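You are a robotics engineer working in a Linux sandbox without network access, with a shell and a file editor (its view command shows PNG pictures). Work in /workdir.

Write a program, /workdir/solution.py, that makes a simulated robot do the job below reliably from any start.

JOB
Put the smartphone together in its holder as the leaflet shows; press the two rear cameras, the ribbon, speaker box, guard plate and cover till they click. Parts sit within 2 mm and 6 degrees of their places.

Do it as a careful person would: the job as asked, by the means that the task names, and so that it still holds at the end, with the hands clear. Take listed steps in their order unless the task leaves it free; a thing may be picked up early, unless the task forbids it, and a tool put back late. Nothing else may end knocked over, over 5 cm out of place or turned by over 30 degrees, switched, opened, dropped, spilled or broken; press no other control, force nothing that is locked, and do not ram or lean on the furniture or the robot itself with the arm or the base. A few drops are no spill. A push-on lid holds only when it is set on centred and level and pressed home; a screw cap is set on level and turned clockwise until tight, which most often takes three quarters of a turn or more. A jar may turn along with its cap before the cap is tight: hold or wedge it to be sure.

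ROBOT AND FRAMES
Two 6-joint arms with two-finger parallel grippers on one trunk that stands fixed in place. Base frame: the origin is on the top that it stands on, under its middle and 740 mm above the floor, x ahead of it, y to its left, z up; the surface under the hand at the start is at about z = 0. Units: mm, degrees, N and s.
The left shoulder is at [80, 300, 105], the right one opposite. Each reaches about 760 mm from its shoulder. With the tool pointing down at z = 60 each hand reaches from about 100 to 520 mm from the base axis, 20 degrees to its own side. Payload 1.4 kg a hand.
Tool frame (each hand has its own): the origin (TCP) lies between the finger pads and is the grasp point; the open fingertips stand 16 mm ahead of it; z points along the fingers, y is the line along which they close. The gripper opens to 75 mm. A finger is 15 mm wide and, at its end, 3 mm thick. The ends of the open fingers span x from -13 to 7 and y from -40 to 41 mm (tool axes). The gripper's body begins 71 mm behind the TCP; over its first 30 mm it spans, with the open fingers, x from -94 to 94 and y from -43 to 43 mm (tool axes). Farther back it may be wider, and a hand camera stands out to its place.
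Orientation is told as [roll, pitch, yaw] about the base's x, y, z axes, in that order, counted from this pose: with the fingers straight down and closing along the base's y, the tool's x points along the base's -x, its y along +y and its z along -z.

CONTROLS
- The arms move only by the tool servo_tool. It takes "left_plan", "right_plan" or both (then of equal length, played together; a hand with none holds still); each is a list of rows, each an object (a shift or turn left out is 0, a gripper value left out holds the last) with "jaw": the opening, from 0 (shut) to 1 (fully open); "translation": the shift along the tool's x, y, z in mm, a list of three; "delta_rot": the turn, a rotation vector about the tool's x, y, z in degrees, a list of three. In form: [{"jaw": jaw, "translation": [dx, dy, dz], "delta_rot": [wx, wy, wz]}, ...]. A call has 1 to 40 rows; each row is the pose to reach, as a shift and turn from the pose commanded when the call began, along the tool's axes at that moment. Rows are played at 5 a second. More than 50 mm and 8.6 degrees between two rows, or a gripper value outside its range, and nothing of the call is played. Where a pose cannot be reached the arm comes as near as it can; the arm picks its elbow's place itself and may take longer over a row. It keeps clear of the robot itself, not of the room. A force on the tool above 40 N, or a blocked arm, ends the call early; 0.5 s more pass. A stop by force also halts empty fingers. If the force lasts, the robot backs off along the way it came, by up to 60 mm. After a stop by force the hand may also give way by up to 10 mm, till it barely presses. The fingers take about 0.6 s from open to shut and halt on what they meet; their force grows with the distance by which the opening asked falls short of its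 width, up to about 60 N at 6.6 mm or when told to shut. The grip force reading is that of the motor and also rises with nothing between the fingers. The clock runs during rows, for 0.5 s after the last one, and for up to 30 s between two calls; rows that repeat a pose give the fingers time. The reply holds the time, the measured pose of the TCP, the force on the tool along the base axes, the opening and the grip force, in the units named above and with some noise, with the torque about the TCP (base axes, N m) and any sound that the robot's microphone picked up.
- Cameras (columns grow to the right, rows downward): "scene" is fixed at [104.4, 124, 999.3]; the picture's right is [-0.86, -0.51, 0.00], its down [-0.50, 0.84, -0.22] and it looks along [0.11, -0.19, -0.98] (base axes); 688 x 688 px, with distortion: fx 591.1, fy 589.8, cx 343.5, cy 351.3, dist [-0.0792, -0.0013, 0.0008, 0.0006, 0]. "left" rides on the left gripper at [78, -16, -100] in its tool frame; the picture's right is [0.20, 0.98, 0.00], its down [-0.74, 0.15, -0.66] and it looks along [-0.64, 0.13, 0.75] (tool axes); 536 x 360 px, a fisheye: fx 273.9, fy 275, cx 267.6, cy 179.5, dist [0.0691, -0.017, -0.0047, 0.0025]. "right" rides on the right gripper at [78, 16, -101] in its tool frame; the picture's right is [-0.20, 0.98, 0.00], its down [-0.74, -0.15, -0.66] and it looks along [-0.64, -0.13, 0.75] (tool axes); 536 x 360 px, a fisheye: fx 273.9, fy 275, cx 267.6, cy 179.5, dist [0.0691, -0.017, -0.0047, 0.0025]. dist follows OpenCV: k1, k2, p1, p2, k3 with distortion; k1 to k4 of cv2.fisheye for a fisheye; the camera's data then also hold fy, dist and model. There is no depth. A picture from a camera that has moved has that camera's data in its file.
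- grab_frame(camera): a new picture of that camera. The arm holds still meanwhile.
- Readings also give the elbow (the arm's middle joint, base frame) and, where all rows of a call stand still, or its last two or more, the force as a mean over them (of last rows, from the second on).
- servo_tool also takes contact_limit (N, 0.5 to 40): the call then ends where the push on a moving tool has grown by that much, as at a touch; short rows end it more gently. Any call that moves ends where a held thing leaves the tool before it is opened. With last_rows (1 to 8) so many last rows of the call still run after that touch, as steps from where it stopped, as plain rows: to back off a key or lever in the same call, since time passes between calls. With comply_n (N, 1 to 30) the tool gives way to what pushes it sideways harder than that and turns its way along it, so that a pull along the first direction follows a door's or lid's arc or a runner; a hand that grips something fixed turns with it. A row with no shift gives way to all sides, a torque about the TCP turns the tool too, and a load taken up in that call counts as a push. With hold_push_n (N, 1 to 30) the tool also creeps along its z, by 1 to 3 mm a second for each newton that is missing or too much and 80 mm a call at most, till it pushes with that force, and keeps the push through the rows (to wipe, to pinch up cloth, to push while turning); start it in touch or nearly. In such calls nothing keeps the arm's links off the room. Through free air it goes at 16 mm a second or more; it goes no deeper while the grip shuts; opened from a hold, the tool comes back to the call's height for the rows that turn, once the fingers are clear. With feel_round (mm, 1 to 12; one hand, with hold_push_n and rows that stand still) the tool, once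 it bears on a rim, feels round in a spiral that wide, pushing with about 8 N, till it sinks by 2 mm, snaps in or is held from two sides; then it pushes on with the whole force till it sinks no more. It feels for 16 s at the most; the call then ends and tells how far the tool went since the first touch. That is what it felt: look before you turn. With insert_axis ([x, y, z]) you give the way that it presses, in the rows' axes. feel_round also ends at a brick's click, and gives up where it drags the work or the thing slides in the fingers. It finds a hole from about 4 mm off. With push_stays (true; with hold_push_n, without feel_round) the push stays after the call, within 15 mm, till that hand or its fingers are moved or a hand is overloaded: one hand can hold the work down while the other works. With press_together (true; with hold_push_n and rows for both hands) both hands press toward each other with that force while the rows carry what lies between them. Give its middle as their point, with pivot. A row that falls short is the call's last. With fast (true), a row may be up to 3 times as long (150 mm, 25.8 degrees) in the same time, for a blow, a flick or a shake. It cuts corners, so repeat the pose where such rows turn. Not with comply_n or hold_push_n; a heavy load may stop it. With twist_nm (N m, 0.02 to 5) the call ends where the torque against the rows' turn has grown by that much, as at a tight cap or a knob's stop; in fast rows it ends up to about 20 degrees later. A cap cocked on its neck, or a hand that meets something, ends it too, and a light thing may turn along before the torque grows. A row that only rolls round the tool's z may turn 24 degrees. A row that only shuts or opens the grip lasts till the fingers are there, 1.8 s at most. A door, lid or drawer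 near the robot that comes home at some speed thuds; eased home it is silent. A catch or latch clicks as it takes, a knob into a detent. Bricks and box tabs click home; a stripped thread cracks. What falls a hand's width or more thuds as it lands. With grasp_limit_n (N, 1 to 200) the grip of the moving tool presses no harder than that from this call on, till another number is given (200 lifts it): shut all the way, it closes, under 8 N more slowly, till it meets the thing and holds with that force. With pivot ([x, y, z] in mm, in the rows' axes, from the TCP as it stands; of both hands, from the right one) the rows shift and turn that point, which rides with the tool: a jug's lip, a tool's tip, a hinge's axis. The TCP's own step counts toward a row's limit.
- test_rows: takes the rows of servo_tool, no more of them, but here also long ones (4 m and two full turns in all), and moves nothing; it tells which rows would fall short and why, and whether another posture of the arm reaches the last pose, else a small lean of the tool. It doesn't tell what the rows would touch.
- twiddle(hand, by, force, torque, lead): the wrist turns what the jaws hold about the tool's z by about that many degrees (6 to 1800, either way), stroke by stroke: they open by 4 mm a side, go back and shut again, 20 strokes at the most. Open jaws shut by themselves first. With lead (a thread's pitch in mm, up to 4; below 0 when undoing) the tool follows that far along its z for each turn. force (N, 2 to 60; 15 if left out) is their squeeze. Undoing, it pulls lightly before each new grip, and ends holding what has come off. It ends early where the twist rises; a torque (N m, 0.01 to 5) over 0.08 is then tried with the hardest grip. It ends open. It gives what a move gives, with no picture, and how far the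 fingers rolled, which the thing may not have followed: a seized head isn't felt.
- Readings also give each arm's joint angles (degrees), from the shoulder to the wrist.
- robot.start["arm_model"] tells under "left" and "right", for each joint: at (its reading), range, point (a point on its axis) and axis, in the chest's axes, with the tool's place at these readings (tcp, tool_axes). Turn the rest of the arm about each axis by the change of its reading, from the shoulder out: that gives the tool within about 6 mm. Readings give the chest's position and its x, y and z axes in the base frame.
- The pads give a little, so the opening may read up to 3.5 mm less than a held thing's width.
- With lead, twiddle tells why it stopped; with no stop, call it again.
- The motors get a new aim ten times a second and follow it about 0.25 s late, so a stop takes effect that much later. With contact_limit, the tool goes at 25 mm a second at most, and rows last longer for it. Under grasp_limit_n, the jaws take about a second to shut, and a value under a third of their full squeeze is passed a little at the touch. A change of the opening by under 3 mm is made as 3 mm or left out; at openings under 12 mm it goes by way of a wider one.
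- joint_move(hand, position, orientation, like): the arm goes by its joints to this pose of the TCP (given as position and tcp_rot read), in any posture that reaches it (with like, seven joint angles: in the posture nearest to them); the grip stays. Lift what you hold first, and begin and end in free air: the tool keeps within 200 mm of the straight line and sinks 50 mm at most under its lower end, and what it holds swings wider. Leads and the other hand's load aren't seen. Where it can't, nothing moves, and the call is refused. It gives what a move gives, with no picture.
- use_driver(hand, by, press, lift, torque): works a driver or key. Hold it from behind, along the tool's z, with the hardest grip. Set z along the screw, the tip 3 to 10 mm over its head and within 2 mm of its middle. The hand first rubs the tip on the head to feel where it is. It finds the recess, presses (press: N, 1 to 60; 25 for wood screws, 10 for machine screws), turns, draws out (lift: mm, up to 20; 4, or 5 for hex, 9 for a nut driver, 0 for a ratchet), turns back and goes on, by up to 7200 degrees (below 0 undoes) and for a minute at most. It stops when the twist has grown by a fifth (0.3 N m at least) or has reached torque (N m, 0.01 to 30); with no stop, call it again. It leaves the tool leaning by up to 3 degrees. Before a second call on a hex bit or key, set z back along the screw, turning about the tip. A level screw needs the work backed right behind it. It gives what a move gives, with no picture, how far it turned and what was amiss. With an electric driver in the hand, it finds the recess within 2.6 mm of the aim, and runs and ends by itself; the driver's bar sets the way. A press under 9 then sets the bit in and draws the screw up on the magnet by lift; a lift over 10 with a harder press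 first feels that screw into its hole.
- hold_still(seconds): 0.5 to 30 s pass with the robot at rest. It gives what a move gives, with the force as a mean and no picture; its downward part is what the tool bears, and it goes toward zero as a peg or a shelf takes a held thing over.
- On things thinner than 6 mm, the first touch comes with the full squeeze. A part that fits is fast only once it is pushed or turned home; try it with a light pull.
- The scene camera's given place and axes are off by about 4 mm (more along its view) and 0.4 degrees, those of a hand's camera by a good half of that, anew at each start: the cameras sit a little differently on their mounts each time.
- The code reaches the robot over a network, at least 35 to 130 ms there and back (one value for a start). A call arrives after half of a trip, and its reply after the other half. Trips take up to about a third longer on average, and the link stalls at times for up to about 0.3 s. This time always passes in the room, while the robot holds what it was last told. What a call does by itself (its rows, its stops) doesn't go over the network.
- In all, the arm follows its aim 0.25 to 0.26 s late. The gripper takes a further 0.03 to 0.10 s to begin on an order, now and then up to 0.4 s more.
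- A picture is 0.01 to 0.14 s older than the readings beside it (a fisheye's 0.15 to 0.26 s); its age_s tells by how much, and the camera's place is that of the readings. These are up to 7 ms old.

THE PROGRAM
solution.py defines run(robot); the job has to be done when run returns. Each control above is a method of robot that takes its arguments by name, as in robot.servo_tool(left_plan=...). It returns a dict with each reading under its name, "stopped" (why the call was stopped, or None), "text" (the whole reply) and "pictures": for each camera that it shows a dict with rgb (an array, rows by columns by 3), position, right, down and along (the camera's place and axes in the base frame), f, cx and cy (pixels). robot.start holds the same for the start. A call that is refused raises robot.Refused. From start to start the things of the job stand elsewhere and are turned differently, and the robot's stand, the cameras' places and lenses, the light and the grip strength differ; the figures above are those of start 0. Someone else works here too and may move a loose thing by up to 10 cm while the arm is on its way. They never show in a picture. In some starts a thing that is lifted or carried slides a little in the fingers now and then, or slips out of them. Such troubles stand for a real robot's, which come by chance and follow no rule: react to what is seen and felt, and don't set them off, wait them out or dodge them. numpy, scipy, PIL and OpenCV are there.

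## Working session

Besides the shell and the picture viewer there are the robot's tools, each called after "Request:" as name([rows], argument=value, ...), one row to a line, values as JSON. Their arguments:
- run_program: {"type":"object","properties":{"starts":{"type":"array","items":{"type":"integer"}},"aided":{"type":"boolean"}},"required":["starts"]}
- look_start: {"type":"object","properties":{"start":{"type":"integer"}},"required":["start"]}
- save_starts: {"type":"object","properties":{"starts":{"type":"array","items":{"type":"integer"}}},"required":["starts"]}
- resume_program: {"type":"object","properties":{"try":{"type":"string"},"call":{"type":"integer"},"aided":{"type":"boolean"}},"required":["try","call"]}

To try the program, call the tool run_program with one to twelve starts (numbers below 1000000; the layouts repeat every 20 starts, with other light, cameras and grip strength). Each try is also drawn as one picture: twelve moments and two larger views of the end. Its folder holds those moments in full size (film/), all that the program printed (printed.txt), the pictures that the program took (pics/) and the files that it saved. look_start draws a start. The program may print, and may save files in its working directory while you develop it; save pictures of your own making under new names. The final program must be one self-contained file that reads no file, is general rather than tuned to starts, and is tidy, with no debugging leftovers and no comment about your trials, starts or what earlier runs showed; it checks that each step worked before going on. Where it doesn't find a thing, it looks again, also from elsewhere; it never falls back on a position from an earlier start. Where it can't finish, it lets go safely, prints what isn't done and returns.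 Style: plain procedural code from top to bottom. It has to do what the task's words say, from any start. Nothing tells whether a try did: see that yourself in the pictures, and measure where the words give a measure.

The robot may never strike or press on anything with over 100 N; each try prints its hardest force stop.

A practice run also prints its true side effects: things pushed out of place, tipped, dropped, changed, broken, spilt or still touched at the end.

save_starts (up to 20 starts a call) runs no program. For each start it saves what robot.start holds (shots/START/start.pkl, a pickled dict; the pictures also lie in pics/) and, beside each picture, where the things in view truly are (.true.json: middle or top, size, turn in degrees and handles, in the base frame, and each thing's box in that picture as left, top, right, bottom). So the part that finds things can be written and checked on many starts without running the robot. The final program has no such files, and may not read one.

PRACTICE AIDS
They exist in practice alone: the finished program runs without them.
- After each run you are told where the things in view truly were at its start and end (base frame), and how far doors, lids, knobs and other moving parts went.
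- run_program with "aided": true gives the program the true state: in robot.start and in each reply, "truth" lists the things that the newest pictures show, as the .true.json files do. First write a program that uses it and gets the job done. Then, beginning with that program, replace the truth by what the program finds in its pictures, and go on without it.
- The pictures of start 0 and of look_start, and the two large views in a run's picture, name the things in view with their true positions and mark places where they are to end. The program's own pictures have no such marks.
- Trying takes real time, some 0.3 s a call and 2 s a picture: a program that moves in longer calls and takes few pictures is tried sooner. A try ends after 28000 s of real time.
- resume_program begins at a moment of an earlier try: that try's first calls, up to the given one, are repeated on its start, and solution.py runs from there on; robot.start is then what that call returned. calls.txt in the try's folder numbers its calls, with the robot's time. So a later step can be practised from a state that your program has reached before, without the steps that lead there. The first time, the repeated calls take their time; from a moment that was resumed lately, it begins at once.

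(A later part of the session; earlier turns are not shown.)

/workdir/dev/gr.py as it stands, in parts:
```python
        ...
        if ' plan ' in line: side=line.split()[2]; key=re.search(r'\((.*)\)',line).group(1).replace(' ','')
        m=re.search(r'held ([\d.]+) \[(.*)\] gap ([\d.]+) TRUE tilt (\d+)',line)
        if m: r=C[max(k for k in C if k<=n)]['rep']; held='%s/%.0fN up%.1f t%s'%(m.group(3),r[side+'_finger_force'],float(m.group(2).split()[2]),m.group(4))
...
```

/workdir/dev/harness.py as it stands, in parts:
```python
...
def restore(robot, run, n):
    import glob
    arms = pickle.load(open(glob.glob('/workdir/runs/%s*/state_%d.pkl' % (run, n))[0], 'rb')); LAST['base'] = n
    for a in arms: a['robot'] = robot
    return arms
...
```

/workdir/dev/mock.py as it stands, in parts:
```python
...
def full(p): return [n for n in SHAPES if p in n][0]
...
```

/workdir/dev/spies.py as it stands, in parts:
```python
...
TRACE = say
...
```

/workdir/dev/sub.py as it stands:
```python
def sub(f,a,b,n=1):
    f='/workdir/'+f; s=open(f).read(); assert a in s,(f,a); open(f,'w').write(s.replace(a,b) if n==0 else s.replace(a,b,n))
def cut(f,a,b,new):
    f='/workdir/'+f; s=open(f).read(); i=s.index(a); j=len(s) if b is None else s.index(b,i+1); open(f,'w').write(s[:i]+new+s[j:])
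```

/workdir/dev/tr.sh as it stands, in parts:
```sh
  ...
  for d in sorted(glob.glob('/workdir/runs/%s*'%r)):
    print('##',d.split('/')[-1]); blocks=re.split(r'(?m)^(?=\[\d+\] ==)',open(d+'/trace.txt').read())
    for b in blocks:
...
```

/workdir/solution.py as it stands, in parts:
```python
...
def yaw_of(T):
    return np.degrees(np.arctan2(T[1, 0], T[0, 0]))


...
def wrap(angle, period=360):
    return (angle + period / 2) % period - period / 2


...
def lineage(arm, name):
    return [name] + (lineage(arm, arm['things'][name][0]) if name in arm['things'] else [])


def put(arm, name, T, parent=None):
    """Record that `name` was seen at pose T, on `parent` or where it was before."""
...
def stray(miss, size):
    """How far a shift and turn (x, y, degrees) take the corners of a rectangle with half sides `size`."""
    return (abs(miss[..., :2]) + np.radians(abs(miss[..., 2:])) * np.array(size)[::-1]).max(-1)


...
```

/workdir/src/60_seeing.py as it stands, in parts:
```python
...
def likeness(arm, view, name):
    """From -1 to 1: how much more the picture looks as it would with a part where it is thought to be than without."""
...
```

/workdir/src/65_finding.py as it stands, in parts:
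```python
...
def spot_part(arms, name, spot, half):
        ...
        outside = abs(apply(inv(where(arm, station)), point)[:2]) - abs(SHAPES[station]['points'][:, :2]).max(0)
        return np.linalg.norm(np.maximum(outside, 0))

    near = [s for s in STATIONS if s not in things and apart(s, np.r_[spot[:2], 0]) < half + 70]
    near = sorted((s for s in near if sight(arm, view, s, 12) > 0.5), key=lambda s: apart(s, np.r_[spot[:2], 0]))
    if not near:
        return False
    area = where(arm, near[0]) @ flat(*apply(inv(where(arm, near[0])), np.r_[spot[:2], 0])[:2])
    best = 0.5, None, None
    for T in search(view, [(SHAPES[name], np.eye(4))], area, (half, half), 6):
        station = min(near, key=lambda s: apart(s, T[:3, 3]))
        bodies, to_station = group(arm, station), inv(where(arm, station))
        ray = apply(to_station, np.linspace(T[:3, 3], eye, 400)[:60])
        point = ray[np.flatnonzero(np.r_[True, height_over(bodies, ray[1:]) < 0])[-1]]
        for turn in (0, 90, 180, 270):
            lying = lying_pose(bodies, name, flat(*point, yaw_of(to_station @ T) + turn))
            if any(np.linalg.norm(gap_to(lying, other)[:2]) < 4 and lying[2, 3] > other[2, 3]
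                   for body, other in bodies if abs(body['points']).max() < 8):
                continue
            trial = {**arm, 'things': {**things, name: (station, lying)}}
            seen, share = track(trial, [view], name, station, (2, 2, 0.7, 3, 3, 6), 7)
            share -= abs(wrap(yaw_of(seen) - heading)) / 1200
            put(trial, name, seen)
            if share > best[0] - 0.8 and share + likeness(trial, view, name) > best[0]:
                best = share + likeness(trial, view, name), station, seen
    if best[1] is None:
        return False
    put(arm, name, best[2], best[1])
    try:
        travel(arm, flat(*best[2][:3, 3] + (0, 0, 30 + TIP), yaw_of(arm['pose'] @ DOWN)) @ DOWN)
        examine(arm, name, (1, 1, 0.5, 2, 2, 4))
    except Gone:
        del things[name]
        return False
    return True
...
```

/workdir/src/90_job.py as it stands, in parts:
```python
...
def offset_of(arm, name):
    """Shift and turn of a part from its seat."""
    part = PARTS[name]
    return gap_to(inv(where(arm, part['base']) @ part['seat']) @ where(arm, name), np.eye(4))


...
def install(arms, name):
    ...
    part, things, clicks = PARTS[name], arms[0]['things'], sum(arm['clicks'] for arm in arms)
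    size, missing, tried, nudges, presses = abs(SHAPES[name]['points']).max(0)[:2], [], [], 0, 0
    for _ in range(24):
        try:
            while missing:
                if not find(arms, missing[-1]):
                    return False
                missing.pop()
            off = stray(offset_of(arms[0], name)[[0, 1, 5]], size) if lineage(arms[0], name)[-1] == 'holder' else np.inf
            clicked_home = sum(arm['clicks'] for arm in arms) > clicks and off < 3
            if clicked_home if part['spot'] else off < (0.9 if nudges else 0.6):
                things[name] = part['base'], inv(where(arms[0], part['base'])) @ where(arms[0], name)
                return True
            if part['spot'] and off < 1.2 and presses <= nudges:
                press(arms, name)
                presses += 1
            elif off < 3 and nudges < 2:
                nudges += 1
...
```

```bash
cd /workdir && python - <<'EOF'
import sys; sys.path.insert(0,'dev')
from sub import *
cut('src/65_finding.py',"            share -= abs(wrap(yaw_of(seen) - heading))","    if best[1] is None:","""            put(trial, name, seen)
            merit = share + likeness(trial, view, name) - abs(wrap(yaw_of(seen) - heading)) / 1200 if share > 0.35 else 0
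            if merit > best[0]:
                best = merit, station, seen
""")
sub('src/65_finding.py',"best = 0.5, None, None","best = 0.75, None, None")
sub('src/90_job.py',"""            off = stray(offset_of(arms[0], name)[[0, 1, 5]], size) if lineage(arms[0], name)[-1] == 'holder' else np.inf
""","""            offset = offset_of(arms[0], name)[[0, 1, 5]] if lineage(arms[0], name)[-1] == 'holder' else np.full(3, np.inf)
            off = max(stray(offset, size), abs(offset[2]) / 6)
""")
EOF
cat > mk.sh <<'EOF'
#!/bin/sh
cd /workdir
if [ -n "$1" ]; then (cat src/[0-9]*.py dev/harness.py dev/spies.py; for f in "$@"; do [ $f = - ] || cat dev/$f.py; done) > solution.py; else cat src/[0-9]*.py | grep -v 'TRACE(' > solution.py; fi
python -m py_compile solution.py
EOF
echo "TRACE = lambda *a: None; truth = lambda n: ''" >> dev/lib.py
(python dev/mock.py 6 only:selfie,mother,ribbon slip:selfie; cut -c1-130 /tmp/mock/6/trace.txt) 2>&1 | tail -50
```

```text
   mock: landed selfie camera [294.38 -19.47   0.     0.     0.   -83.18]
The phone is put together.
real s 21 cpu 37 calls 122 sim 146.40000000000023
[9] spot small rest [251.  92.   0.] [247.81  90.83  -0.06   0.05   0.05 -69.97]
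[14] spot holder [ 295. -141.    0.] [ 295.4  -140.96    0.      0.      0.    -90.  ]
[19] spot rear cover [ 142. -173.    0.] [ 141.91 -173.06    0.      0.      0.    -79.12]
[24] spot large rest [ 261. -385.    0.] [ 261.14 -384.13    0.      0.      0.   -105.  ]
[24] == selfie camera
[24]   plan right (90, 0, 0) frame 
[28]   onrest 1.00 0.87 [-0.09  0.05 -0.26]
[30]   brought [ 0.14  0.16  0.06  0.03  0.05 -0.02] calls 2
[32]   grasp [ 0.02  0.   -0.05 -0.35 -1.03  0.01] gap 6.9 
[34]   !! play Gone('selfie camera')
[34]   LOST selfie camera
[42]   examined 0.75 0.70 [-56.9   -9.4  -11.53   0.61   0.71   7.24] 
[42] spot selfie camera [294. -19.   0.] ('holder', array([-121.69,   -0.79,   -0.54,    0.61,    0.71,    7.24]), array([294.61, 
[42]   plan right (180, 0, 0) frame touch
[46]   onrest 0.73 0.70 [-121.66   13.57    6.85]
[48]   touched [-0.28 -0.2   0.51 -0.02  0.14  0.07] calls 2 F [0 0 0]
[50]   grasp [ 0.04 -0.    0.13 -1.25 -1.3   0.03] gap 6.9 
[55]   held 1.00 [-0.02  0.    0.04 -0.07  1.38 -0.03] gap 6.9 
[57]   brought [-0.23 -0.02 -0.18 -0.04  0.02  0.01] calls 2
[57]   held 1.00 [-0.03 -0.    0.05  0.13  1.04  0.05] gap 6.9 
[63]   examined 1.00 0.82 [-0.01 -0.03  0.   -0.02  0.1   0.04] 
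[63] == motherboard
[63]   plan left (90, 0, 0) frame 
[69]   onrest 0.94 0.83 [0.01 0.01 0.01]
[71]   brought [-0.1   0.15  0.02  0.01  0.04  0.03] calls 2
[73]   grasp [-0.02 -0.09  0.01 -0.05  0.01 -0.07] gap 30.599999999999998 
[78]   held 0.98 [ 0.04 -0.07  0.1  -0.03  0.04  0.03] gap 30.599999999999998 
[80]   brought [-0.14  0.2  -0.42  0.06  0.08  0.04] calls 2
[80]   held 0.97 [ 0.01 -0.09  0.09  0.01  0.18  0.05] gap 30.599999999999998 
[86]   examined 0.99 0.83 [-0.02  0.01 -0.02 -0.04  0.26  0.05] 
[86] == link ribbon
[86]   plan right (0, 0, 24) frame 
[92]   onrest 1.00 0.82 [ 0.02  0.02 -0.02]
[94]   brought [-0.08  0.15  0.03 -0.   -0.02  0.05] calls 2
[96]   grasp [ 0.03 -0.08 -0.06 -1.3   0.19 -0.24] gap 9.0 
[101]   held 0.98 [ 0.11 -0.02  0.23 -0.17  0.61 -0.01] gap 9.0 
[105]   brought [ 0.04  0.1  -0.11 -0.04 -0.01  0.04] calls 4
[105]   held 0.95 [ 0.08 -0.02  0.15 -0.11  0.43 -0.02] gap 9.0 
[111]   examined 0.98 0.84 [ 0.   -0.    1.17  0.09 -0.06 -0.02] 
[111]   press
[117]   touched [-0.17 -0.17 -0.12 -0.02  0.04  0.04] calls 2 F [0 0 0]
[118]    >> heard: snap
```

```bash
cd /workdir && ./mk.sh -
```

```text
(no output)
```

Request:
run_program(starts=[102,103,105,106,107,108,110,112,113,114,118,119], aided=true)

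```text
start 102: the program ran to its end; ended at 891 s after 583 calls; force stops 0; side effects: none; picture: runs/030_start102/film.png
truly, at the start (base frame, mm): ear speaker middle [277.0, 363.0, 13.0], turned -107.0 degrees; selfie camera middle [261.0, 310.0, 13.0], turned -107.0 degrees; coin motor middle [343.0, -239.0, 13.0], turned -85.0 degrees; motherboard middle [355.0, 326.0, 12.0], turned -107.0 degrees; socket board middle [250.0, -153.0, 13.0], turned -85.0 degrees; pouch battery middle [336.0, -155.0, 13.0], turned -85.0 degrees; finger reader middle [245.0, 258.0, 12.0], turned -107.0 degrees; large camera middle [210.0, 368.0, 15.0], turned -107.0 degrees; small camera middle [189.0, 296.0, 14.0], turned -107.0 degrees; speaker box middle [257.0, -233.0, 12.0], turned -85.0 degrees; guard plate middle [329.0, 250.0, 12.0], turned -107.0 degrees; rear cover middle [394.0, 46.0, 6.0], turned -79.0 degrees; small parts rest middle [275.0, 306.0, 6.0], turned -107.0 degrees; large parts rest middle [269.0, -193.0, 6.0], turned -85.0 degrees; green slim plug middle [395.0, 506.0, 4.0], turned -90.0 degrees; green wide plug middle [394.0, 546.0, 4.0], turned -90.0 degrees
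truly, at the end (base frame, mm): finger reader middle [292.0, 111.0, 17.0], turned -132.0 degrees; guard plate middle [285.0, 114.0, 16.0], turned -90.0 degrees; rear cover middle [293.0, 60.0, 16.0], turned -90.0 degrees; green dock lead middle [290.0, 525.0, 2.0]; yellow dock lead middle [290.0, 614.0, 2.0]; small parts rest middle [275.0, 306.0, 6.0], turned -107.0 degrees; green slim plug middle [395.0, 506.0, 4.0], turned -90.0 degrees; green wide plug middle [394.0, 546.0, 4.0], turned -90.0 degrees; yellow round plug middle [397.0, 594.0, 5.0], turned -90.0 degrees; black dock lead middle [290.0, 701.0, 2.0]; yellow wide plug middle [394.0, 634.0, 4.0], turned -90.0 degrees; black slim plug middle [395.0, 682.0, 4.0], turned -90.0 degrees; large parts rest middle [269.0, -193.0, 6.0], turned -85.0 degrees; black wide plug middle [394.0, 722.0, 4.0], turned -90.0 degrees; smartphone frame middle [293.0, 60.0, 12.0], turned -90.0 degrees
The phone is put together.
real s 1648 cpu 74 calls 583 sim 890.7

start 103: the program ran to its end; ended at 832 s after 540 calls; force stops 0; side effects: none; picture: runs/030_start103/film.png
truly, at the start (base frame, mm): ear speaker middle [183.0, 144.0, 13.0], turned -60.0 degrees; selfie camera middle [210.0, 96.0, 13.0], turned -60.0 degrees; coin motor middle [336.0, -480.0, 13.0], turned -100.0 degrees; motherboard middle [264.0, 176.0, 12.0], turned -60.0 degrees; socket board middle [269.0, -373.0, 13.0], turned -100.0 degrees; pouch battery middle [351.0, -397.0, 13.0], turned -100.0 degrees; finger reader middle [238.0, 49.0, 12.0], turned -60.0 degrees; large camera middle [134.0, 98.0, 15.0], turned -60.0 degrees; small camera middle [172.0, 34.0, 14.0], turned -60.0 degrees; link ribbon middle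 [193.0, -402.0, 10.0], turned -100.0 degrees; speaker box middle [255.0, -451.0, 12.0], turned -100.0 degrees; guard plate middle [301.0, 105.0, 12.0], turned -60.0 degrees; rear cover middle [418.0, -168.0, 4.0], turned 84.0 degrees; green slim plug middle [395.0, 306.0, 4.0], turned -90.0 degrees; green wide plug middle [394.0, 346.0, 4.0], turned -90.0 degrees; yellow round plug middle [397.0, 394.0, 5.0], turned -90.0 degrees
truly, at the end (base frame, mm): motherboard middle [292.0, -97.0, 13.0], turned -90.0 degrees; socket board middle [285.0, -198.0, 13.0], turned -90.0 degrees; pouch battery middle [293.0, -150.0, 13.0], turned -90.0 degrees; finger reader middle [293.0, -90.0, 17.0], turned -41.0 degrees; large camera middle [316.0, -78.0, 15.0], turned -91.0 degrees; small camera middle [316.0, -92.0, 15.0], turned -91.0 degrees; link ribbon middle [273.0, -148.0, 15.0], turned -90.0 degrees; speaker box middle [302.0, -198.0, 16.0], turned -91.0 degrees; guard plate middle [285.0, -86.0, 16.0], turned -89.0 degrees; rear cover middle [293.0, -140.0, 16.0], turned -90.0 degrees; black dock lead middle [290.0, 501.0, 2.0]; large parts rest middle [276.0, -417.0, 6.0], turned -100.0 degrees; yellow dock lead middle [290.0, 414.0, 2.0]; green dock lead middle [290.0, 325.0, 2.0]; black slim plug middle [395.0, 482.0, 4.0], turned -90.0 degrees; yellow wide plug middle [394.0, 434.0, 4.0], turned -90.0 degrees
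The phone is put together.
real s 1486 cpu 60 calls 540 sim 832.3

start 105: the program ran to its end; ended at 667 s after 442 calls; force stops 0; side effects: none; picture: runs/030_start105/film.png
truly, at the start (base frame, mm): ear speaker middle [275.0, 32.0, 13.0], turned -110.0 degrees; selfie camera middle [256.0, -20.0, 13.0], turned -110.0 degrees; coin motor middle [229.0, -583.0, 13.0], turned -110.0 degrees; motherboard middle [352.0, -10.0, 12.0], turned -110.0 degrees; socket board middle [180.0, -466.0, 13.0], turned -110.0 degrees; pouch battery middle [257.0, -504.0, 13.0], turned -110.0 degrees; finger reader middle [237.0, -72.0, 12.0], turned -110.0 degrees; large camera middle [209.0, 40.0, 15.0], turned -110.0 degrees; small camera middle [183.0, -30.0, 14.0], turned -110.0 degrees; link ribbon middle [100.0, -482.0, 10.0], turned -110.0 degrees; speaker box middle [154.0, -542.0, 12.0], turned -110.0 degrees; guard plate middle [321.0, -84.0, 12.0], turned -110.0 degrees; rear cover middle [381.0, -254.0, 6.0], turned -24.0 degrees; yellow wide plug middle [344.0, 284.0, 4.0], turned -90.0 degrees; black slim plug middle [345.0, 332.0, 4.0], turned -90.0 degrees; yellow round plug middle [347.0, 244.0, 5.0], turned -90.0 degrees
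truly, at the end (base frame, mm): ear speaker middle [236.0, -225.0, 13.0], turned -90.0 degrees; selfie camera middle [251.0, -225.0, 13.0], turned -92.0 degrees; coin motor middle [267.0, -347.0, 13.0], turned -93.0 degrees; motherboard middle [243.0, -246.0, 13.0], turned -90.0 degrees; socket board middle [235.0, -348.0, 13.0], turned -90.0 degrees; pouch battery middle [243.0, -299.0, 13.0], turned -90.0 degrees; finger reader middle [237.0, -72.0, 12.0], turned -110.0 degrees; large camera middle [266.0, -227.0, 15.0], turned -90.0 degrees; small camera middle [266.0, -242.0, 15.0], turned -90.0 degrees; link ribbon middle [235.0, -300.0, 17.0], turned -90.0 degrees; speaker box middle [154.0, -542.0, 12.0], turned -110.0 degrees; guard plate middle [321.0, -84.0, 12.0], turned -110.0 degrees; rear cover middle [381.0, -254.0, 6.0], turned -24.0 degrees; large parts rest middle [180.0, -511.0, 6.0], turned -110.0 degrees; black dock lead middle [240.0, 351.0, 2.0]; smartphone frame middle [243.0, -290.0, 12.0], turned -90.0 degrees
Not in place: link ribbon, guard plate, speaker box, finger reader, rear cover
real s 1196 cpu 47 calls 442 sim 667.3

start 106: the program ran to its end; ended at 773 s after 506 calls; force stops 0; side effects: none; picture: runs/030_start106/film.png
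truly, at the start (base frame, mm): ear speaker middle [215.0, 138.0, 13.0], turned -70.0 degrees; selfie camera middle [233.0, 86.0, 13.0], turned -70.0 degrees; coin motor middle [315.0, -452.0, 13.0], turned -105.0 degrees; motherboard middle [300.0, 155.0, 12.0], turned -70.0 degrees; socket board middle [256.0, -340.0, 13.0], turned -105.0 degrees; pouch battery middle [336.0, -371.0, 13.0], turned -105.0 degrees; finger reader middle [252.0, 34.0, 12.0], turned -70.0 degrees; large camera middle [159.0, 101.0, 15.0], turned -70.0 degrees; small camera middle [184.0, 31.0, 14.0], turned -70.0 degrees; link ribbon middle [178.0, -363.0, 10.0], turned -105.0 degrees; speaker box middle [237.0, -417.0, 12.0], turned -105.0 degrees; guard plate middle [324.0, 78.0, 12.0], turned -70.0 degrees; rear cover middle [142.0, -173.0, 4.0], turned -79.0 degrees; green slim plug middle [395.0, 306.0, 4.0], turned -90.0 degrees; green wide plug middle [394.0, 346.0, 4.0], turned -90.0 degrees; yellow round plug middle [397.0, 394.0, 5.0], turned -90.0 degrees
truly, at the end (base frame, mm): ear speaker middle [286.0, -75.0, 13.0], turned -89.0 degrees; selfie camera middle [301.0, -75.0, 13.0], turned -92.0 degrees; coin motor middle [317.0, -198.0, 13.0], turned -102.0 degrees; motherboard middle [293.0, -97.0, 13.0], turned -90.0 degrees; socket board middle [285.0, -198.0, 13.0], turned -90.0 degrees; pouch battery middle [292.0, -149.0, 13.0], turned -90.0 degrees; finger reader middle [293.0, -90.0, 17.0], turned -91.0 degrees; large camera middle [316.0, -77.0, 15.0], turned -91.0 degrees; small camera middle [316.0, -92.0, 15.0], turned -90.0 degrees; link ribbon middle [273.0, -148.0, 15.0], turned -90.0 degrees; guard plate middle [285.0, -86.0, 16.0], turned -92.0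 degrees; rear cover middle [293.0, -140.0, 16.0], turned -90.0 degrees; black dock lead middle [290.0, 501.0, 2.0]; large parts rest middle [261.0, -384.0, 6.0], turned -105.0 degrees; yellow dock lead middle [290.0, 414.0, 2.0]; green dock lead middle [290.0, 325.0, 2.0]
The phone is put together.
real s 1401 cpu 56 calls 506 sim 773.4

start 107: the program ran to its end; ended at 947 s after 647 calls; force stops 0; side effects: none; picture: runs/030_start107/film.png
truly, at the start (base frame, mm): ear speaker middle [351.0, 151.0, 13.0], turned -98.0 degrees; selfie camera middle [343.0, 96.0, 13.0], turned -98.0 degrees; coin motor middle [323.0, -480.0, 13.0], turned -107.0 degrees; motherboard middle [434.0, 126.0, 12.0], turned -98.0 degrees; socket board middle [270.0, -365.0, 13.0], turned -107.0 degrees; pouch battery middle [348.0, -400.0, 13.0], turned -107.0 degrees; finger reader middle [335.0, 42.0, 12.0], turned -98.0 degrees; large camera middle [284.0, 145.0, 15.0], turned -98.0 degrees; small camera middle [273.0, 71.0, 14.0], turned -98.0 degrees; link ribbon middle [191.0, -384.0, 10.0], turned -107.0 degrees; speaker box middle [246.0, -441.0, 12.0], turned -107.0 degrees; guard plate middle [419.0, 47.0, 12.0], turned -98.0 degrees; rear cover middle [427.0, -131.0, 6.0], turned 39.0 degrees; green slim plug middle [395.0, 306.0, 4.0], turned -90.0 degrees; green wide plug middle [394.0, 346.0, 4.0], turned -90.0 degrees; yellow round plug middle [397.0, 394.0, 5.0], turned -90.0 degrees
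truly, at the end (base frame, mm): ear speaker middle [285.0, -76.0, 13.0], turned -89.0 degrees; selfie camera middle [301.0, -76.0, 13.0], turned -90.0 degrees; coin motor middle [317.0, -198.0, 13.0], turned -89.0 degrees; motherboard middle [293.0, -97.0, 13.0], turned -90.0 degrees; socket board middle [285.0, -198.0, 13.0], turned -89.0 degrees; pouch battery middle [293.0, -150.0, 13.0], turned -90.0 degrees; finger reader middle [293.0, -91.0, 17.0], turned -91.0 degrees; large camera middle [316.0, -78.0, 15.0], turned -91.0 degrees; small camera middle [316.0, -93.0, 15.0], turned -90.0 degrees; speaker box middle [302.0, -198.0, 16.0], turned -90.0 degrees; guard plate middle [285.0, -86.0, 16.0], turned -90.0 degrees; rear cover middle [293.0, -140.0, 16.0], turned -90.0 degrees; black dock lead middle [290.0, 501.0, 2.0]; yellow dock lead middle [290.0, 414.0, 2.0]; large parts rest middle [272.0, -410.0, 6.0], turned -107.0 degrees; green dock lead middle [290.0, 325.0, 2.0]
The phone is put together.
real s 1856 cpu 74 calls 647 sim 946.8

start 108: the program ran to its end; ended at 589 s after 409 calls; force stops 0; side effects: none; picture: runs/030_start108/film.png
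truly, at the start (base frame, mm): ear speaker middle [217.0, 66.0, 13.0], turned -89.0 degrees; motherboard middle [303.0, 54.0, 12.0], turned -89.0 degrees; socket board middle [242.0, -429.0, 13.0], turned -87.0 degrees; pouch battery middle [328.0, -434.0, 13.0], turned -87.0 degrees; finger reader middle [219.0, -44.0, 12.0], turned -89.0 degrees; large camera middle [152.0, 50.0, 15.0], turned -89.0 degrees; small camera middle [153.0, -25.0, 14.0], turned -89.0 degrees; link ribbon middle [175.0, -475.0, 10.0], turned -87.0 degrees; speaker box middle [247.0, -508.0, 12.0], turned -87.0 degrees; guard plate middle [301.0, -26.0, 12.0], turned -89.0 degrees; rear cover middle [415.0, -255.0, 4.0], turned -88.0 degrees; yellow round plug middle [397.0, 294.0, 5.0], turned -90.0 degrees; yellow wide plug middle [394.0, 334.0, 4.0], turned -90.0 degrees; green wide plug middle [394.0, 246.0, 4.0], turned -90.0 degrees; black slim plug middle [395.0, 382.0, 4.0], turned -90.0 degrees; green slim plug middle [395.0, 206.0, 4.0], turned -90.0 degrees
truly, at the end (base frame, mm): ear speaker middle [286.0, -175.0, 13.0], turned -91.0 degrees; selfie camera middle [302.0, -175.0, 13.0], turned -90.0 degrees; coin motor middle [317.0, -297.0, 13.0], turned -88.0 degrees; motherboard middle [293.0, -196.0, 13.0], turned -90.0 degrees; socket board middle [285.0, -298.0, 13.0], turned -90.0 degrees; pouch battery middle [293.0, -249.0, 13.0], turned -90.0 degrees; finger reader middle [219.0, -44.0, 12.0], turned -89.0 degrees; large camera middle [316.0, -177.0, 15.0], turned -90.0 degrees; small camera middle [316.0, -192.0, 15.0], turned -90.0 degrees; link ribbon middle [181.0, -474.0, 10.0], turned -87.0 degrees; speaker box middle [248.0, -508.0, 12.0], turned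 -87.0 degrees; guard plate middle [301.0, -26.0, 12.0], turned -89.0 degrees; rear cover middle [415.0, -255.0, 4.0], turned -88.0 degrees; large parts rest middle [261.0, -469.0, 6.0], turned -87.0 degrees; black dock lead middle [290.0, 401.0, 2.0]; yellow dock lead middle [290.0, 314.0, 2.0]
Not in place: link ribbon, guard plate, speaker box, finger reader, rear cover
real s 1112 cpu 44 calls 409 sim 588.7

start 110: the program ran to its end; ended at 863 s after 549 calls; force stops 0; side effects: none; picture: runs/030_start110/film.png
truly, at the start (base frame, mm): ear speaker middle [207.0, 43.0, 13.0], turned -67.0 degrees; selfie camera middle [229.0, -8.0, 13.0], turned -67.0 degrees; coin motor middle [286.0, -565.0, 13.0], turned -121.0 degrees; motherboard middle [292.0, 64.0, 12.0], turned -67.0 degrees; socket board middle [261.0, -441.0, 13.0], turned -121.0 degrees; pouch battery middle [329.0, -493.0, 13.0], turned -121.0 degrees; finger reader middle [250.0, -59.0, 12.0], turned -67.0 degrees; large camera middle [153.0, 4.0, 15.0], turned -67.0 degrees; small camera middle [182.0, -66.0, 14.0], turned -67.0 degrees; link ribbon middle [179.0, -442.0, 10.0], turned -121.0 degrees; speaker box middle [220.0, -510.0, 12.0], turned -121.0 degrees; guard plate middle [320.0, -11.0, 12.0], turned -67.0 degrees; rear cover middle [427.0, -212.0, 6.0], turned 156.0 degrees; yellow round plug middle [397.0, 294.0, 5.0], turned -90.0 degrees; yellow wide plug middle [394.0, 334.0, 4.0], turned -90.0 degrees; green wide plug middle [394.0, 246.0, 4.0], turned -90.0 degrees
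truly, at the end (base frame, mm): motherboard middle [293.0, -196.0, 13.0], turned -90.0 degrees; socket board middle [285.0, -298.0, 13.0], turned -90.0 degrees; pouch battery middle [293.0, -249.0, 13.0], turned -90.0 degrees; finger reader middle [281.0, -190.0, 18.0], turned 12.0 degrees; large camera middle [316.0, -177.0, 15.0], turned -89.0 degrees; small camera middle [316.0, -192.0, 15.0], turned -89.0 degrees; link ribbon middle [273.0, -248.0, 15.0], turned -90.0 degrees; speaker box middle [302.0, -298.0, 16.0], turned -91.0 degrees; guard plate middle [285.0, -186.0, 16.0], turned -90.0 degrees; rear cover middle [427.0, -212.0, 6.0], turned 156.0 degrees; large parts rest middle [253.0, -485.0, 6.0], turned -121.0 degrees; black dock lead middle [290.0, 401.0, 2.0]; yellow dock lead middle [290.0, 314.0, 2.0]; black wide plug middle [394.0, 422.0, 4.0], turned -90.0 degrees; black slim plug middle [395.0, 382.0, 4.0], turned -90.0 degrees; yellow wide plug middle [394.0, 334.0, 4.0], turned -90.0 degrees
Not in place: finger reader, rear cover
real s 1539 cpu 90 calls 549 sim 863.0

start 112: the program ran to its end; ended at 883 s after 556 calls; force stops 0; side effects: none; picture: runs/030_start112/film.png
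truly, at the start (base frame, mm): ear speaker middle [319.0, 228.0, 13.0], turned -98.0 degrees; selfie camera middle [311.0, 173.0, 13.0], turned -98.0 degrees; coin motor middle [378.0, -395.0, 13.0], turned -73.0 degrees; motherboard middle [402.0, 203.0, 12.0], turned -98.0 degrees; socket board middle [268.0, -331.0, 13.0], turned -73.0 degrees; pouch battery middle [353.0, -315.0, 13.0], turned -73.0 degrees; finger reader middle [303.0, 119.0, 12.0], turned -98.0 degrees; large camera middle [252.0, 222.0, 15.0], turned -98.0 degrees; small camera middle [242.0, 148.0, 14.0], turned -98.0 degrees; link ribbon middle [215.0, -392.0, 10.0], turned -73.0 degrees; speaker box middle [293.0, -407.0, 12.0], turned -73.0 degrees; guard plate middle [388.0, 124.0, 12.0], turned -98.0 degrees; rear cover middle [432.0, -79.0, 6.0], turned 34.0 degrees; green slim plug middle [395.0, 356.0, 4.0], turned -90.0 degrees; green wide plug middle [394.0, 396.0, 4.0], turned -90.0 degrees; green dock lead middle [290.0, 375.0, 2.0]
truly, at the end (base frame, mm): motherboard middle [293.0, -47.0, 13.0], turned -90.0 degrees; socket board middle [286.0, -148.0, 13.0], turned -91.0 degrees; pouch battery middle [293.0, -100.0, 13.0], turned -90.0 degrees; finger reader middle [293.0, -40.0, 17.0], turned -92.0 degrees; large camera middle [316.0, -28.0, 15.0], turned -90.0 degrees; small camera middle [316.0, -42.0, 15.0], turned -91.0 degrees; link ribbon middle [273.0, -98.0, 15.0], turned -90.0 degrees; speaker box middle [302.0, -148.0, 16.0], turned -90.0 degrees; guard plate middle [285.0, -36.0, 16.0], turned -90.0 degrees; rear cover middle [293.0, -90.0, 16.0], turned -90.0 degrees; yellow dock lead middle [290.0, 464.0, 2.0]; green dock lead middle [290.0, 375.0, 2.0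]; black dock lead middle [290.0, 551.0, 2.0]; large parts rest middle [296.0, -366.0, 6.0], turned -73.0 degrees; yellow round plug middle [397.0, 444.0, 5.0], turned -90.0 degrees; yellow wide plug middle [394.0, 484.0, 4.0], turned -90.0 degrees
The phone is put together.
real s 1553 cpu 65 calls 556 sim 882.8

start 113: the program ran to its end; ended at 805 s after 526 calls; force stops 0; side effects: none; picture: runs/030_start113/film.png
truly, at the start (base frame, mm): ear speaker middle [206.0, 16.0, 13.0], turned -66.0 degrees; motherboard middle [290.0, 39.0, 12.0], turned -66.0 degrees; socket board middle [176.0, -489.0, 13.0], turned -121.0 degrees; pouch battery middle [243.0, -542.0, 13.0], turned -121.0 degrees; finger reader middle [250.0, -84.0, 12.0], turned -66.0 degrees; large camera middle [152.0, -23.0, 15.0], turned -66.0 degrees; small camera middle [183.0, -92.0, 14.0], turned -66.0 degrees; link ribbon middle [94.0, -488.0, 10.0], turned -121.0 degrees; speaker box middle [134.0, -557.0, 12.0], turned -121.0 degrees; guard plate middle [319.0, -35.0, 12.0], turned -66.0 degrees; rear cover middle [378.0, -268.0, 4.0], turned -93.0 degrees; yellow wide plug middle [344.0, 284.0, 4.0], turned -90.0 degrees; black slim plug middle [345.0, 332.0, 4.0], turned -90.0 degrees; yellow round plug middle [347.0, 244.0, 5.0], turned -90.0 degrees; smartphone leaflet middle [540.0, -319.0, 133.0], turned -88.0 degrees; black wide plug middle [344.0, 372.0, 4.0], turned -90.0 degrees
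truly, at the end (base frame, mm): finger reader middle [243.0, -239.0, 17.0], turned -87.0 degrees; rear cover middle [243.0, -290.0, 16.0], turned -90.0 degrees; large parts rest middle [167.0, -533.0, 6.0], turned -121.0 degrees; black dock lead middle [240.0, 351.0, 2.0]; black wide plug middle [344.0, 372.0, 4.0], turned -90.0 degrees; yellow dock lead middle [240.0, 264.0, 2.0]; black slim plug middle [345.0, 332.0, 4.0], turned -90.0 degrees; yellow wide plug middle [344.0, 284.0, 4.0], turned -90.0 degrees; yellow round plug middle [347.0, 244.0, 5.0], turned -90.0 degrees; green dock lead middle [240.0, 175.0, 2.0]; green wide plug middle [344.0, 196.0, 4.0], turned -90.0 degrees; green slim plug middle [345.0, 156.0, 4.0], turned -90.0 degrees; smartphone leaflet middle [540.0, -319.0, 133.0], turned -88.0 degrees
The phone is put together.
real s 1472 cpu 52 calls 526 sim 805.1

start 114: the program ran to its end; ended at 672 s after 391 calls; force stops 0; side effects: none; picture: runs/030_start114/film.png
truly, at the start (base frame, mm): ear speaker middle [221.0, 235.0, 13.0], turned -84.0 degrees; selfie camera middle [227.0, 180.0, 13.0], turned -84.0 degrees; coin motor middle [421.0, -392.0, 13.0], turned -98.0 degrees; motherboard middle [308.0, 231.0, 12.0], turned -84.0 degrees; socket board middle [350.0, -287.0, 13.0], turned -98.0 degrees; pouch battery middle [433.0, -309.0, 13.0], turned -98.0 degrees; finger reader middle [232.0, 126.0, 12.0], turned -84.0 degrees; large camera middle [158.0, 214.0, 15.0], turned -84.0 degrees; small camera middle [165.0, 139.0, 14.0], turned -84.0 degrees; link ribbon middle [275.0, -319.0, 10.0], turned -98.0 degrees; speaker box middle [339.0, -367.0, 12.0], turned -98.0 degrees; guard plate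 middle [313.0, 151.0, 12.0], turned -84.0 degrees; rear cover middle [459.0, -27.0, 4.0], turned -79.0 degrees; green slim plug middle [395.0, 356.0, 4.0], turned -90.0 degrees; large parts rest middle [359.0, -331.0, 6.0], turned -98.0 degrees; green wide plug middle [394.0, 396.0, 4.0], turned -90.0 degrees
truly, at the end (base frame, mm): ear speaker middle [286.0, -25.0, 13.0], turned -90.0 degrees; selfie camera middle [302.0, -25.0, 13.0], turned -90.0 degrees; coin motor middle [318.0, -147.0, 13.0], turned -90.0 degrees; motherboard middle [293.0, -46.0, 13.0], turned -90.0 degrees; socket board middle [286.0, -148.0, 13.0], turned -90.0 degrees; pouch battery middle [293.0, -99.0, 13.0], turned -90.0 degrees; finger reader middle [232.0, 126.0, 12.0], turned -84.0 degrees; large camera middle [316.0, -27.0, 15.0], turned -91.0 degrees; small camera middle [316.0, -42.0, 15.0], turned -90.0 degrees; link ribbon middle [272.0, -319.0, 10.0], turned -98.0 degrees; speaker box middle [339.0, -367.0, 12.0], turned -98.0 degrees; guard plate middle [313.0, 151.0, 12.0], turned -84.0 degrees; rear cover middle [459.0, -27.0, 4.0], turned -79.0 degrees; yellow dock lead middle [290.0, 464.0, 2.0]; black dock lead middle [290.0, 551.0, 2.0]; green dock lead middle [290.0, 375.0, 2.0]
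Not in place: link ribbon, guard plate, speaker box, finger reader, rear cover
real s 1153 cpu 80 calls 391 sim 671.7

start 118: the program ran to its end; ended at 551 s after 348 calls; force stops 0; side effects: none; picture: runs/030_start118/film.png
truly, at the start (base frame, mm): ear speaker middle [230.0, 349.0, 13.0], turned -79.0 degrees; selfie camera middle [241.0, 295.0, 13.0], turned -79.0 degrees; coin motor middle [324.0, -226.0, 13.0], turned -82.0 degrees; motherboard middle [317.0, 353.0, 12.0], turned -79.0 degrees; socket board middle [226.0, -145.0, 13.0], turned -82.0 degrees; pouch battery middle [312.0, -143.0, 13.0], turned -82.0 degrees; finger reader middle [251.0, 241.0, 12.0], turned -79.0 degrees; large camera middle [169.0, 322.0, 15.0], turned -79.0 degrees; small camera middle [183.0, 248.0, 14.0], turned -79.0 degrees; link ribbon middle [163.0, -196.0, 10.0], turned -82.0 degrees; speaker box middle [238.0, -224.0, 12.0], turned -82.0 degrees; guard plate middle [329.0, 273.0, 12.0], turned -79.0 degrees; rear cover middle [146.0, 89.0, 4.0], turned 130.0 degrees; small parts rest middle [255.0, 298.0, 6.0], turned -79.0 degrees; large parts rest middle [247.0, -184.0, 6.0], turned -82.0 degrees; green slim plug middle [395.0, 506.0, 4.0], turned -90.0 degrees
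truly, at the end (base frame, mm): ear speaker middle [286.0, 126.0, 13.0], turned -90.0 degrees; selfie camera middle [301.0, 125.0, 13.0], turned -90.0 degrees; coin motor middle [318.0, 2.0, 13.0], turned -89.0 degrees; motherboard middle [292.0, 104.0, 13.0], turned -90.0 degrees; socket board middle [285.0, 2.0, 13.0], turned -89.0 degrees; pouch battery middle [293.0, 51.0, 13.0], turned -90.0 degrees; finger reader middle [251.0, 241.0, 12.0], turned -79.0 degrees; large camera middle [316.0, 123.0, 15.0], turned -89.0 degrees; small camera middle [316.0, 108.0, 15.0], turned -90.0 degrees; link ribbon middle [154.0, -197.0, 5.0], turned -83.0 degrees; speaker box middle [238.0, -224.0, 12.0], turned -82.0 degrees; guard plate middle [329.0, 273.0, 12.0], turned -79.0 degrees; rear cover middle [146.0, 89.0, 4.0], turned 130.0 degrees; green dock lead middle [290.0, 525.0, 2.0]; small parts rest middle [255.0, 298.0, 6.0], turned -79.0 degrees; yellow dock lead middle [290.0, 614.0, 2.0]
Not in place: link ribbon, guard plate, speaker box, finger reader, rear cover
real s 978 cpu 37 calls 348 sim 551.0

start 119: the program ran to its end; ended at 881 s after 577 calls; force stops 0; side effects: none; picture: runs/030_start119/film.png
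truly, at the start (base frame, mm): ear speaker middle [164.0, 60.0, 13.0], turned -59.0 degrees; coin motor middle [405.0, -504.0, 13.0], turned -80.0 degrees; motherboard middle [244.0, 94.0, 12.0], turned -59.0 degrees; socket board middle [305.0, -426.0, 13.0], turned -80.0 degrees; pouch battery middle [391.0, -421.0, 13.0], turned -80.0 degrees; finger reader middle [221.0, -34.0, 12.0], turned -59.0 degrees; large camera middle [116.0, 13.0, 15.0], turned -59.0 degrees; small camera middle [155.0, -51.0, 14.0], turned -59.0 degrees; link ribbon middle [244.0, -479.0, 10.0], turned -80.0 degrees; speaker box middle [319.0, -505.0, 12.0], turned -80.0 degrees; guard plate middle [283.0, 24.0, 12.0], turned -59.0 degrees; rear cover middle [448.0, -240.0, 4.0], turned -92.0 degrees; yellow round plug middle [397.0, 294.0, 5.0], turned -90.0 degrees; yellow wide plug middle [394.0, 334.0, 4.0], turned -90.0 degrees; green wide plug middle [394.0, 246.0, 4.0], turned -90.0 degrees; green slim plug middle [395.0, 206.0, 4.0], turned -90.0 degrees
truly, at the end (base frame, mm): ear speaker middle [286.0, -175.0, 13.0], turned -92.0 degrees; selfie camera middle [302.0, -175.0, 13.0], turned -91.0 degrees; motherboard middle [293.0, -196.0, 13.0], turned -89.0 degrees; socket board middle [285.0, -298.0, 13.0], turned -90.0 degrees; pouch battery middle [293.0, -249.0, 13.0], turned -90.0 degrees; finger reader middle [294.0, -190.0, 17.0], turned -91.0 degrees; large camera middle [316.0, -178.0, 15.0], turned -91.0 degrees; small camera middle [316.0, -192.0, 15.0], turned -87.0 degrees; guard plate middle [285.0, -186.0, 16.0], turned -90.0 degrees; rear cover middle [293.0, -240.0, 16.0], turned -90.0 degrees; black dock lead middle [290.0, 401.0, 2.0]; large parts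 rest middle [327.0, -465.0, 6.0], turned -80.0 degrees; yellow dock lead middle [290.0, 314.0, 2.0]; black wide plug middle [394.0, 422.0, 4.0], turned -90.0 degrees; black slim plug middle [395.0, 382.0, 4.0], turned -90.0 degrees; yellow wide plug middle [394.0, 334.0, 4.0], turned -90.0 degrees
The phone is put together.
real s 1581 cpu 58 calls 577 sim 881.1
```

```bash
cd /workdir && cat > dev/blk.py <<'EOF'
"""python dev/blk.py RUN part [maxlines] -> that part's trace block, condensed"""
import sys,re,glob
part=sys.argv[1]; mx=int(sys.argv[2])
for r in sys.argv[3:]:
  for d in sorted(glob.glob('/workdir/runs/%s*'%r)):
    for b in re.split(r'(?m)^(?=\[\d+\] ==)',open(d+'/trace.txt').read()):
        if '==' in b and part in b.split('\n')[0]:
            L=[re.sub(r'\s+',' ',re.sub(r'(\.\d)\d',r'\1',l) if 'examined' not in l and 'onrest' not in l else l).replace('TRUE tilt','T').replace('.0,',',').replace('.0]',']') for l in b.strip().split('\n')[1:] if 'False' not in l]
            print('##',d.split('/')[-1],len(L)); print('\n'.join(l[:125] for l in L[:mx]))
EOF
python dev/blk.py ribbon 24 030_start105 030_start108 030_start114 030_start118; python dev/blk.py reader 26 030_start110 030_start102 030_start103
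```

```text
## 030_start105 42
[318] plan right (0, 0, 0) frame 
[322] onrest 0.65 0.41 [0.15 0.11 0.09]
[332] brought [ 0.1 -0.0 0.6 -0.2 -0.0 -0.2] calls 10
[334] !! pick Mishap('the jaws missed the link ribbon')
[336] plan right (0, 0, 12) frame 
[340] onrest 0.48 0.24 [0.15 0.08 0.15]
[344] brought [ 0.3 0.2 0.4 -0.0 -0.2 -0.1] calls 4
[346] grasp [ 0. -0.2 0.2 0.0 0.0 0] gap 8.9 T 171 z [11, 16] yaw -19.0
[351] held 0.5 [-0.0 -0.0 0.6 -0.1 0.5 -0] gap 8.9 T 172 z [28, 33] yaw 0.0
[355] brought [ 0.0 0.1 -0.3 -0.2 -0.1 0] calls 4
[355] held 0.5 [-0.0 -0.0 0.5 -0.0 0.5 -0] gap 8.9 T 171 z [21, 26] yaw 0.0
[361] examined 0.65 0.43 [ 0.04 -0.31 -0.1 -0.35 0.08 -0.47] T 180 z [16, 19] yaw 0.0
[361] press
[367] touched [ 0.1 0.2 -0.3 -0.1 -0.2 -0] calls 2 F [ 1.7 -1.8 5.5]
[378] examined 0.67 0.44 [-0.58 -1.16 -0.23 -0.26 0.2 -0.62] T 180 z [16, 19] yaw -1.0
[378] NUDGE
[384] touched [ 0.2 0.5 -0.4 0.1 -0.1 -0.3] calls 2 F [-1.1 -3.4 4.1]
[392] !! confirm Gone('link ribbon')
[392] LOST link ribbon
[400] examined 0.71 0.40 [-3.14 12.15 -0.06 -2.27 0.31 -0.27] T 180 z [16, 19] yaw 0.0
[400] spot link ribbon [ 221. -303. 0.] ('holder', array([ 5.1, -8, 14.4, -2.2, 0.3, -0.2]), array([ 239.7, -292.9, 14.4, -1.
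[400] !! plan Mishap('no hand can reach the link ribbon')
[402] !! plan Mishap('no hand can reach the link ribbon')
[404] !! plan Mishap('no hand can reach the link ribbon')
## 030_start108 33
[335] plan right (0, 0, 0) frame 
[339] onrest 0.73 0.46 [0.13 0.09 0.03]
[345] brought [ 0.0 0.1 -0.0 -0.3 -0.0 -0.1] calls 6
[346] >> stopped in row 8 (right hand): the held thing left the tool; the commanded pose is now the measured one
[346] !! play Mishap('stopped in row 8 (right hand): the held thing left the tool; the commanded pose is now the measured one
[348] plan right (0, 0, 0) frame 
[350] onrest 0.71 0.46 [ 0.77 3.35 -0.19]
[356] brought [ 0.2 1.1 -0.4 0.0 0.1 -0] calls 6
[358] grasp [-0. -1.8 1.6 1.7 -0.5 0.1] gap 8.7 T 14 z [8, 14] yaw 3.0
[361] !! pick Mishap('the jaws missed the link ribbon')
[363] !! plan Mishap('no hand can reach the link ribbon')
[365] !! plan Mishap('no hand can reach the link ribbon')
[367] !! plan Mishap('no hand can reach the link ribbon')
[369] !! plan Mishap('no hand can reach the link ribbon')
[371] !! plan Mishap('no hand can reach the link ribbon')
[373] !! plan Mishap('no hand can reach the link ribbon')
[375] !! plan Mishap('no hand can reach the link ribbon')
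[377] !! plan Mishap('no hand can reach the link ribbon')
[379] !! plan Mishap('no hand can reach the link ribbon')
[381] !! plan Mishap('no hand can reach the link ribbon')
[383] !! plan Mishap('no hand can reach the link ribbon')
[385] !! plan Mishap('no hand can reach the link ribbon')
[387] !! plan Mishap('no hand can reach the link ribbon')
[389] !! plan Mishap('no hand can reach the link ribbon')
## 030_start114 13
[287] plan right (180, 0, 0) frame 
[291] onrest 0.78 0.36 [ 0.23 0.09 -0.08]
[295] brought [ 0.3 0.4 -0.0 -0.0 0.1 0] calls 4
[297] grasp [ 0.3 0.1 0.6 14.9 -0.1 -0.5] gap 8.6 T 17 z [8, 14] yaw -8.0
[300] !! pick Mishap('the jaws missed the link ribbon')
[302] plan right (180, 0, -12) frame 
[306] !! confirm Gone('link ribbon')
[306] LOST link ribbon
[343] sight holder 12 0.0
[371] sight small rest 12 0.0
[377] sight small rest 12 0.0
[389] sight small rest 12 0.0
[389] FAILED link ribbon
## 030_start118 33
[277] plan right (180, 0, 0) frame 
[281] onrest 0.62 0.39 [ 0.27 0.1 -0.12]
[283] brought [-0.1 0.9 -0.0 0.3 0.0 -0] calls 2
[285] grasp [ 0.0 -0.4 0.4 4.8 1.6 1.3] gap 8.2 T 90 z [7, 21] yaw 8.0
[288] !! pick Mishap('the jaws missed the link ribbon')
[290] plan right (180, 0, 0) frame 
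[292] !! confirm Gone('link ribbon')
[292] LOST link ribbon
[302] examined 0.46 0.40 [ 246.06 -110.76 -12.07 -1.37 0.77 7.26] T 180 z [4, 7] yaw 7.0
[302] spot link ribbon [ 161. -191. 10.] ('large rest', array([ -5.3, -93.9, 4.3, -1.1 , 0.8, 0.1]), array([ 151.5, -186.7, 4
[302] !! plan Mishap('no hand can reach the link ribbon')
[304] !! plan Mishap('no hand can reach the link ribbon')
[306] !! plan Mishap('no hand can reach the link ribbon')
[308] !! plan Mishap('no hand can reach the link ribbon')
[310] !! plan Mishap('no hand can reach the link ribbon')
[312] !! plan Mishap('no hand can reach the link ribbon')
[314] !! plan Mishap('no hand can reach the link ribbon')
[316] !! plan Mishap('no hand can reach the link ribbon')
[318] !! plan Mishap('no hand can reach the link ribbon')
[320] !! plan Mishap('no hand can reach the link ribbon')
[322] !! plan Mishap('no hand can reach the link ribbon')
[324] !! plan Mishap('no hand can reach the link ribbon')
[326] !! plan Mishap('no hand can reach the link ribbon')
[328] !! plan Mishap('no hand can reach the link ribbon')
## 030_start110 14
[421] plan right (180, 0, 0) guard plate 
[425] onrest 0.53 0.29 [-0.5 0.21 0. ]
[441] brought [-0.0 0.1 -0.6 0.0 0.1 1.2] calls 16
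[443] grasp [ 0.2 0.6 -0.1 7.9 2.3 -0.1] gap 12.0 T 0 z [11, 14] yaw 23.0
[446] grasp [ 0.1 0.5 -0.0 6.7 2.5 -0] gap 11.6 T 0 z [11, 14] yaw 23.0
[449] grasp [ 0.4 1.0 0.8 8.6 3.1 -0.2] gap 12.0 T 0 z [11, 14] yaw 33.0
[453] >> stopped in row 4 (right hand): the held thing left the tool; the commanded pose is now the measured one
[453] !! play Gone('finger reader')
[453] LOST finger reader
[461] !! confirm Gone('finger reader')
[477] !! confirm Gone('finger reader')
[489] sight holder 12 0.0
[513] sight holder 12 0.0
[547] FAILED finger reader
## 030_start102 14
[478] plan left (0, 0, 0) guard plate 
[484] !! confirm Gone('finger reader')
[484] LOST finger reader
[506] examined 0.75 0.46 [-148.11 -47.8 -4.2 -5.56 -1.58 25.66] T 0 z [11, 14] yaw -17.0
[506] spot finger reader [180 280] ('small rest', array([ 54.8, -14.5, 11.3, -5.7, -2.4, 42]), array([244, 254.4, 12.1 , -6.9
[506] plan left (90, 0, 0) guard plate 
[510] onrest 0.92 0.42 [-0.29 0.19 42.05]
[516] brought [-0.3 -0.2 0.2 -0.0 -0.0 -0.6] calls 6
[518] grasp [ 0.1 0.0 0.1 -6.7 0.7 0.1 ] gap 11.7 T 5 z [11, 16] yaw -16.0
[521] grasp [ 0.0 0.0 -0.1 -1.0 1.1 -0. ] gap 11.9 T 0 z [11, 14] yaw -16.0
[526] held 0.7 [ 0.1 0.1 0.2 -0.9 0.0 -0. ] gap 11.9 T 6 z [26, 30] yaw -42.0
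[530] brought [-0.0 -0.2 0.2 -0.3 -0.0 0.4 ] calls 4
[530] held 0.8 [ 0.1 0.1 0.0 -2.3 0.2 -0. ] gap 11.9 T 7 z [17, 22] yaw -42.0
[536] examined 0.73 0.77 [-0.56 -0.38 0.02 -0.2 0.16 0. ] T 0 z [16, 19] yaw -42.0
## 030_start103 13
[452] plan right (180, 0, 0) guard plate 
[456] !! confirm Gone('finger reader')
[456] LOST finger reader
[468] examined 0.89 0.53 [-138.98 -46.82 -5.46 -5.78 -0.9 -17.78] T 0 z [11, 14] yaw 30.0
[468] spot finger reader [233. 37. 12.] ('small rest', array([ 55, -14.9, 11.4, -6.3, 1.2, -47.8]), array([ 237.1, 38.1, 13, 
[468] plan right (90, 0, 0) guard plate 
[474] onrest 0.94 0.53 [ 0.08 0.05 -47.81]
[476] brought [-0.0 0.0 0.1 0.0 0.0 0.1 ] calls 2
[478] grasp [ 0.1 0.0 -0.0 3.5 0.6 0. ] gap 12.0 T 0 z [11, 14] yaw 30.0
[483] held 0.8 [-0.0 0.0 0. -0.2 0.2 0. ] gap 12.0 T 7 z [27, 31] yaw 49.0
[493] brought [-0.1 0.1 -0.4 0.0 -0.1 0.6] calls 10
[493] held 0.7 [-0.0 0.0 -0.0 -1.4 0.0 0. ] gap 12.0 T 6 z [18, 23] yaw 48.0
[499] examined 0.76 0.77 [ 0.36 0.03 0.01 -0.12 -0. 0. ] T 0 z [16, 19] yaw 49.0
```

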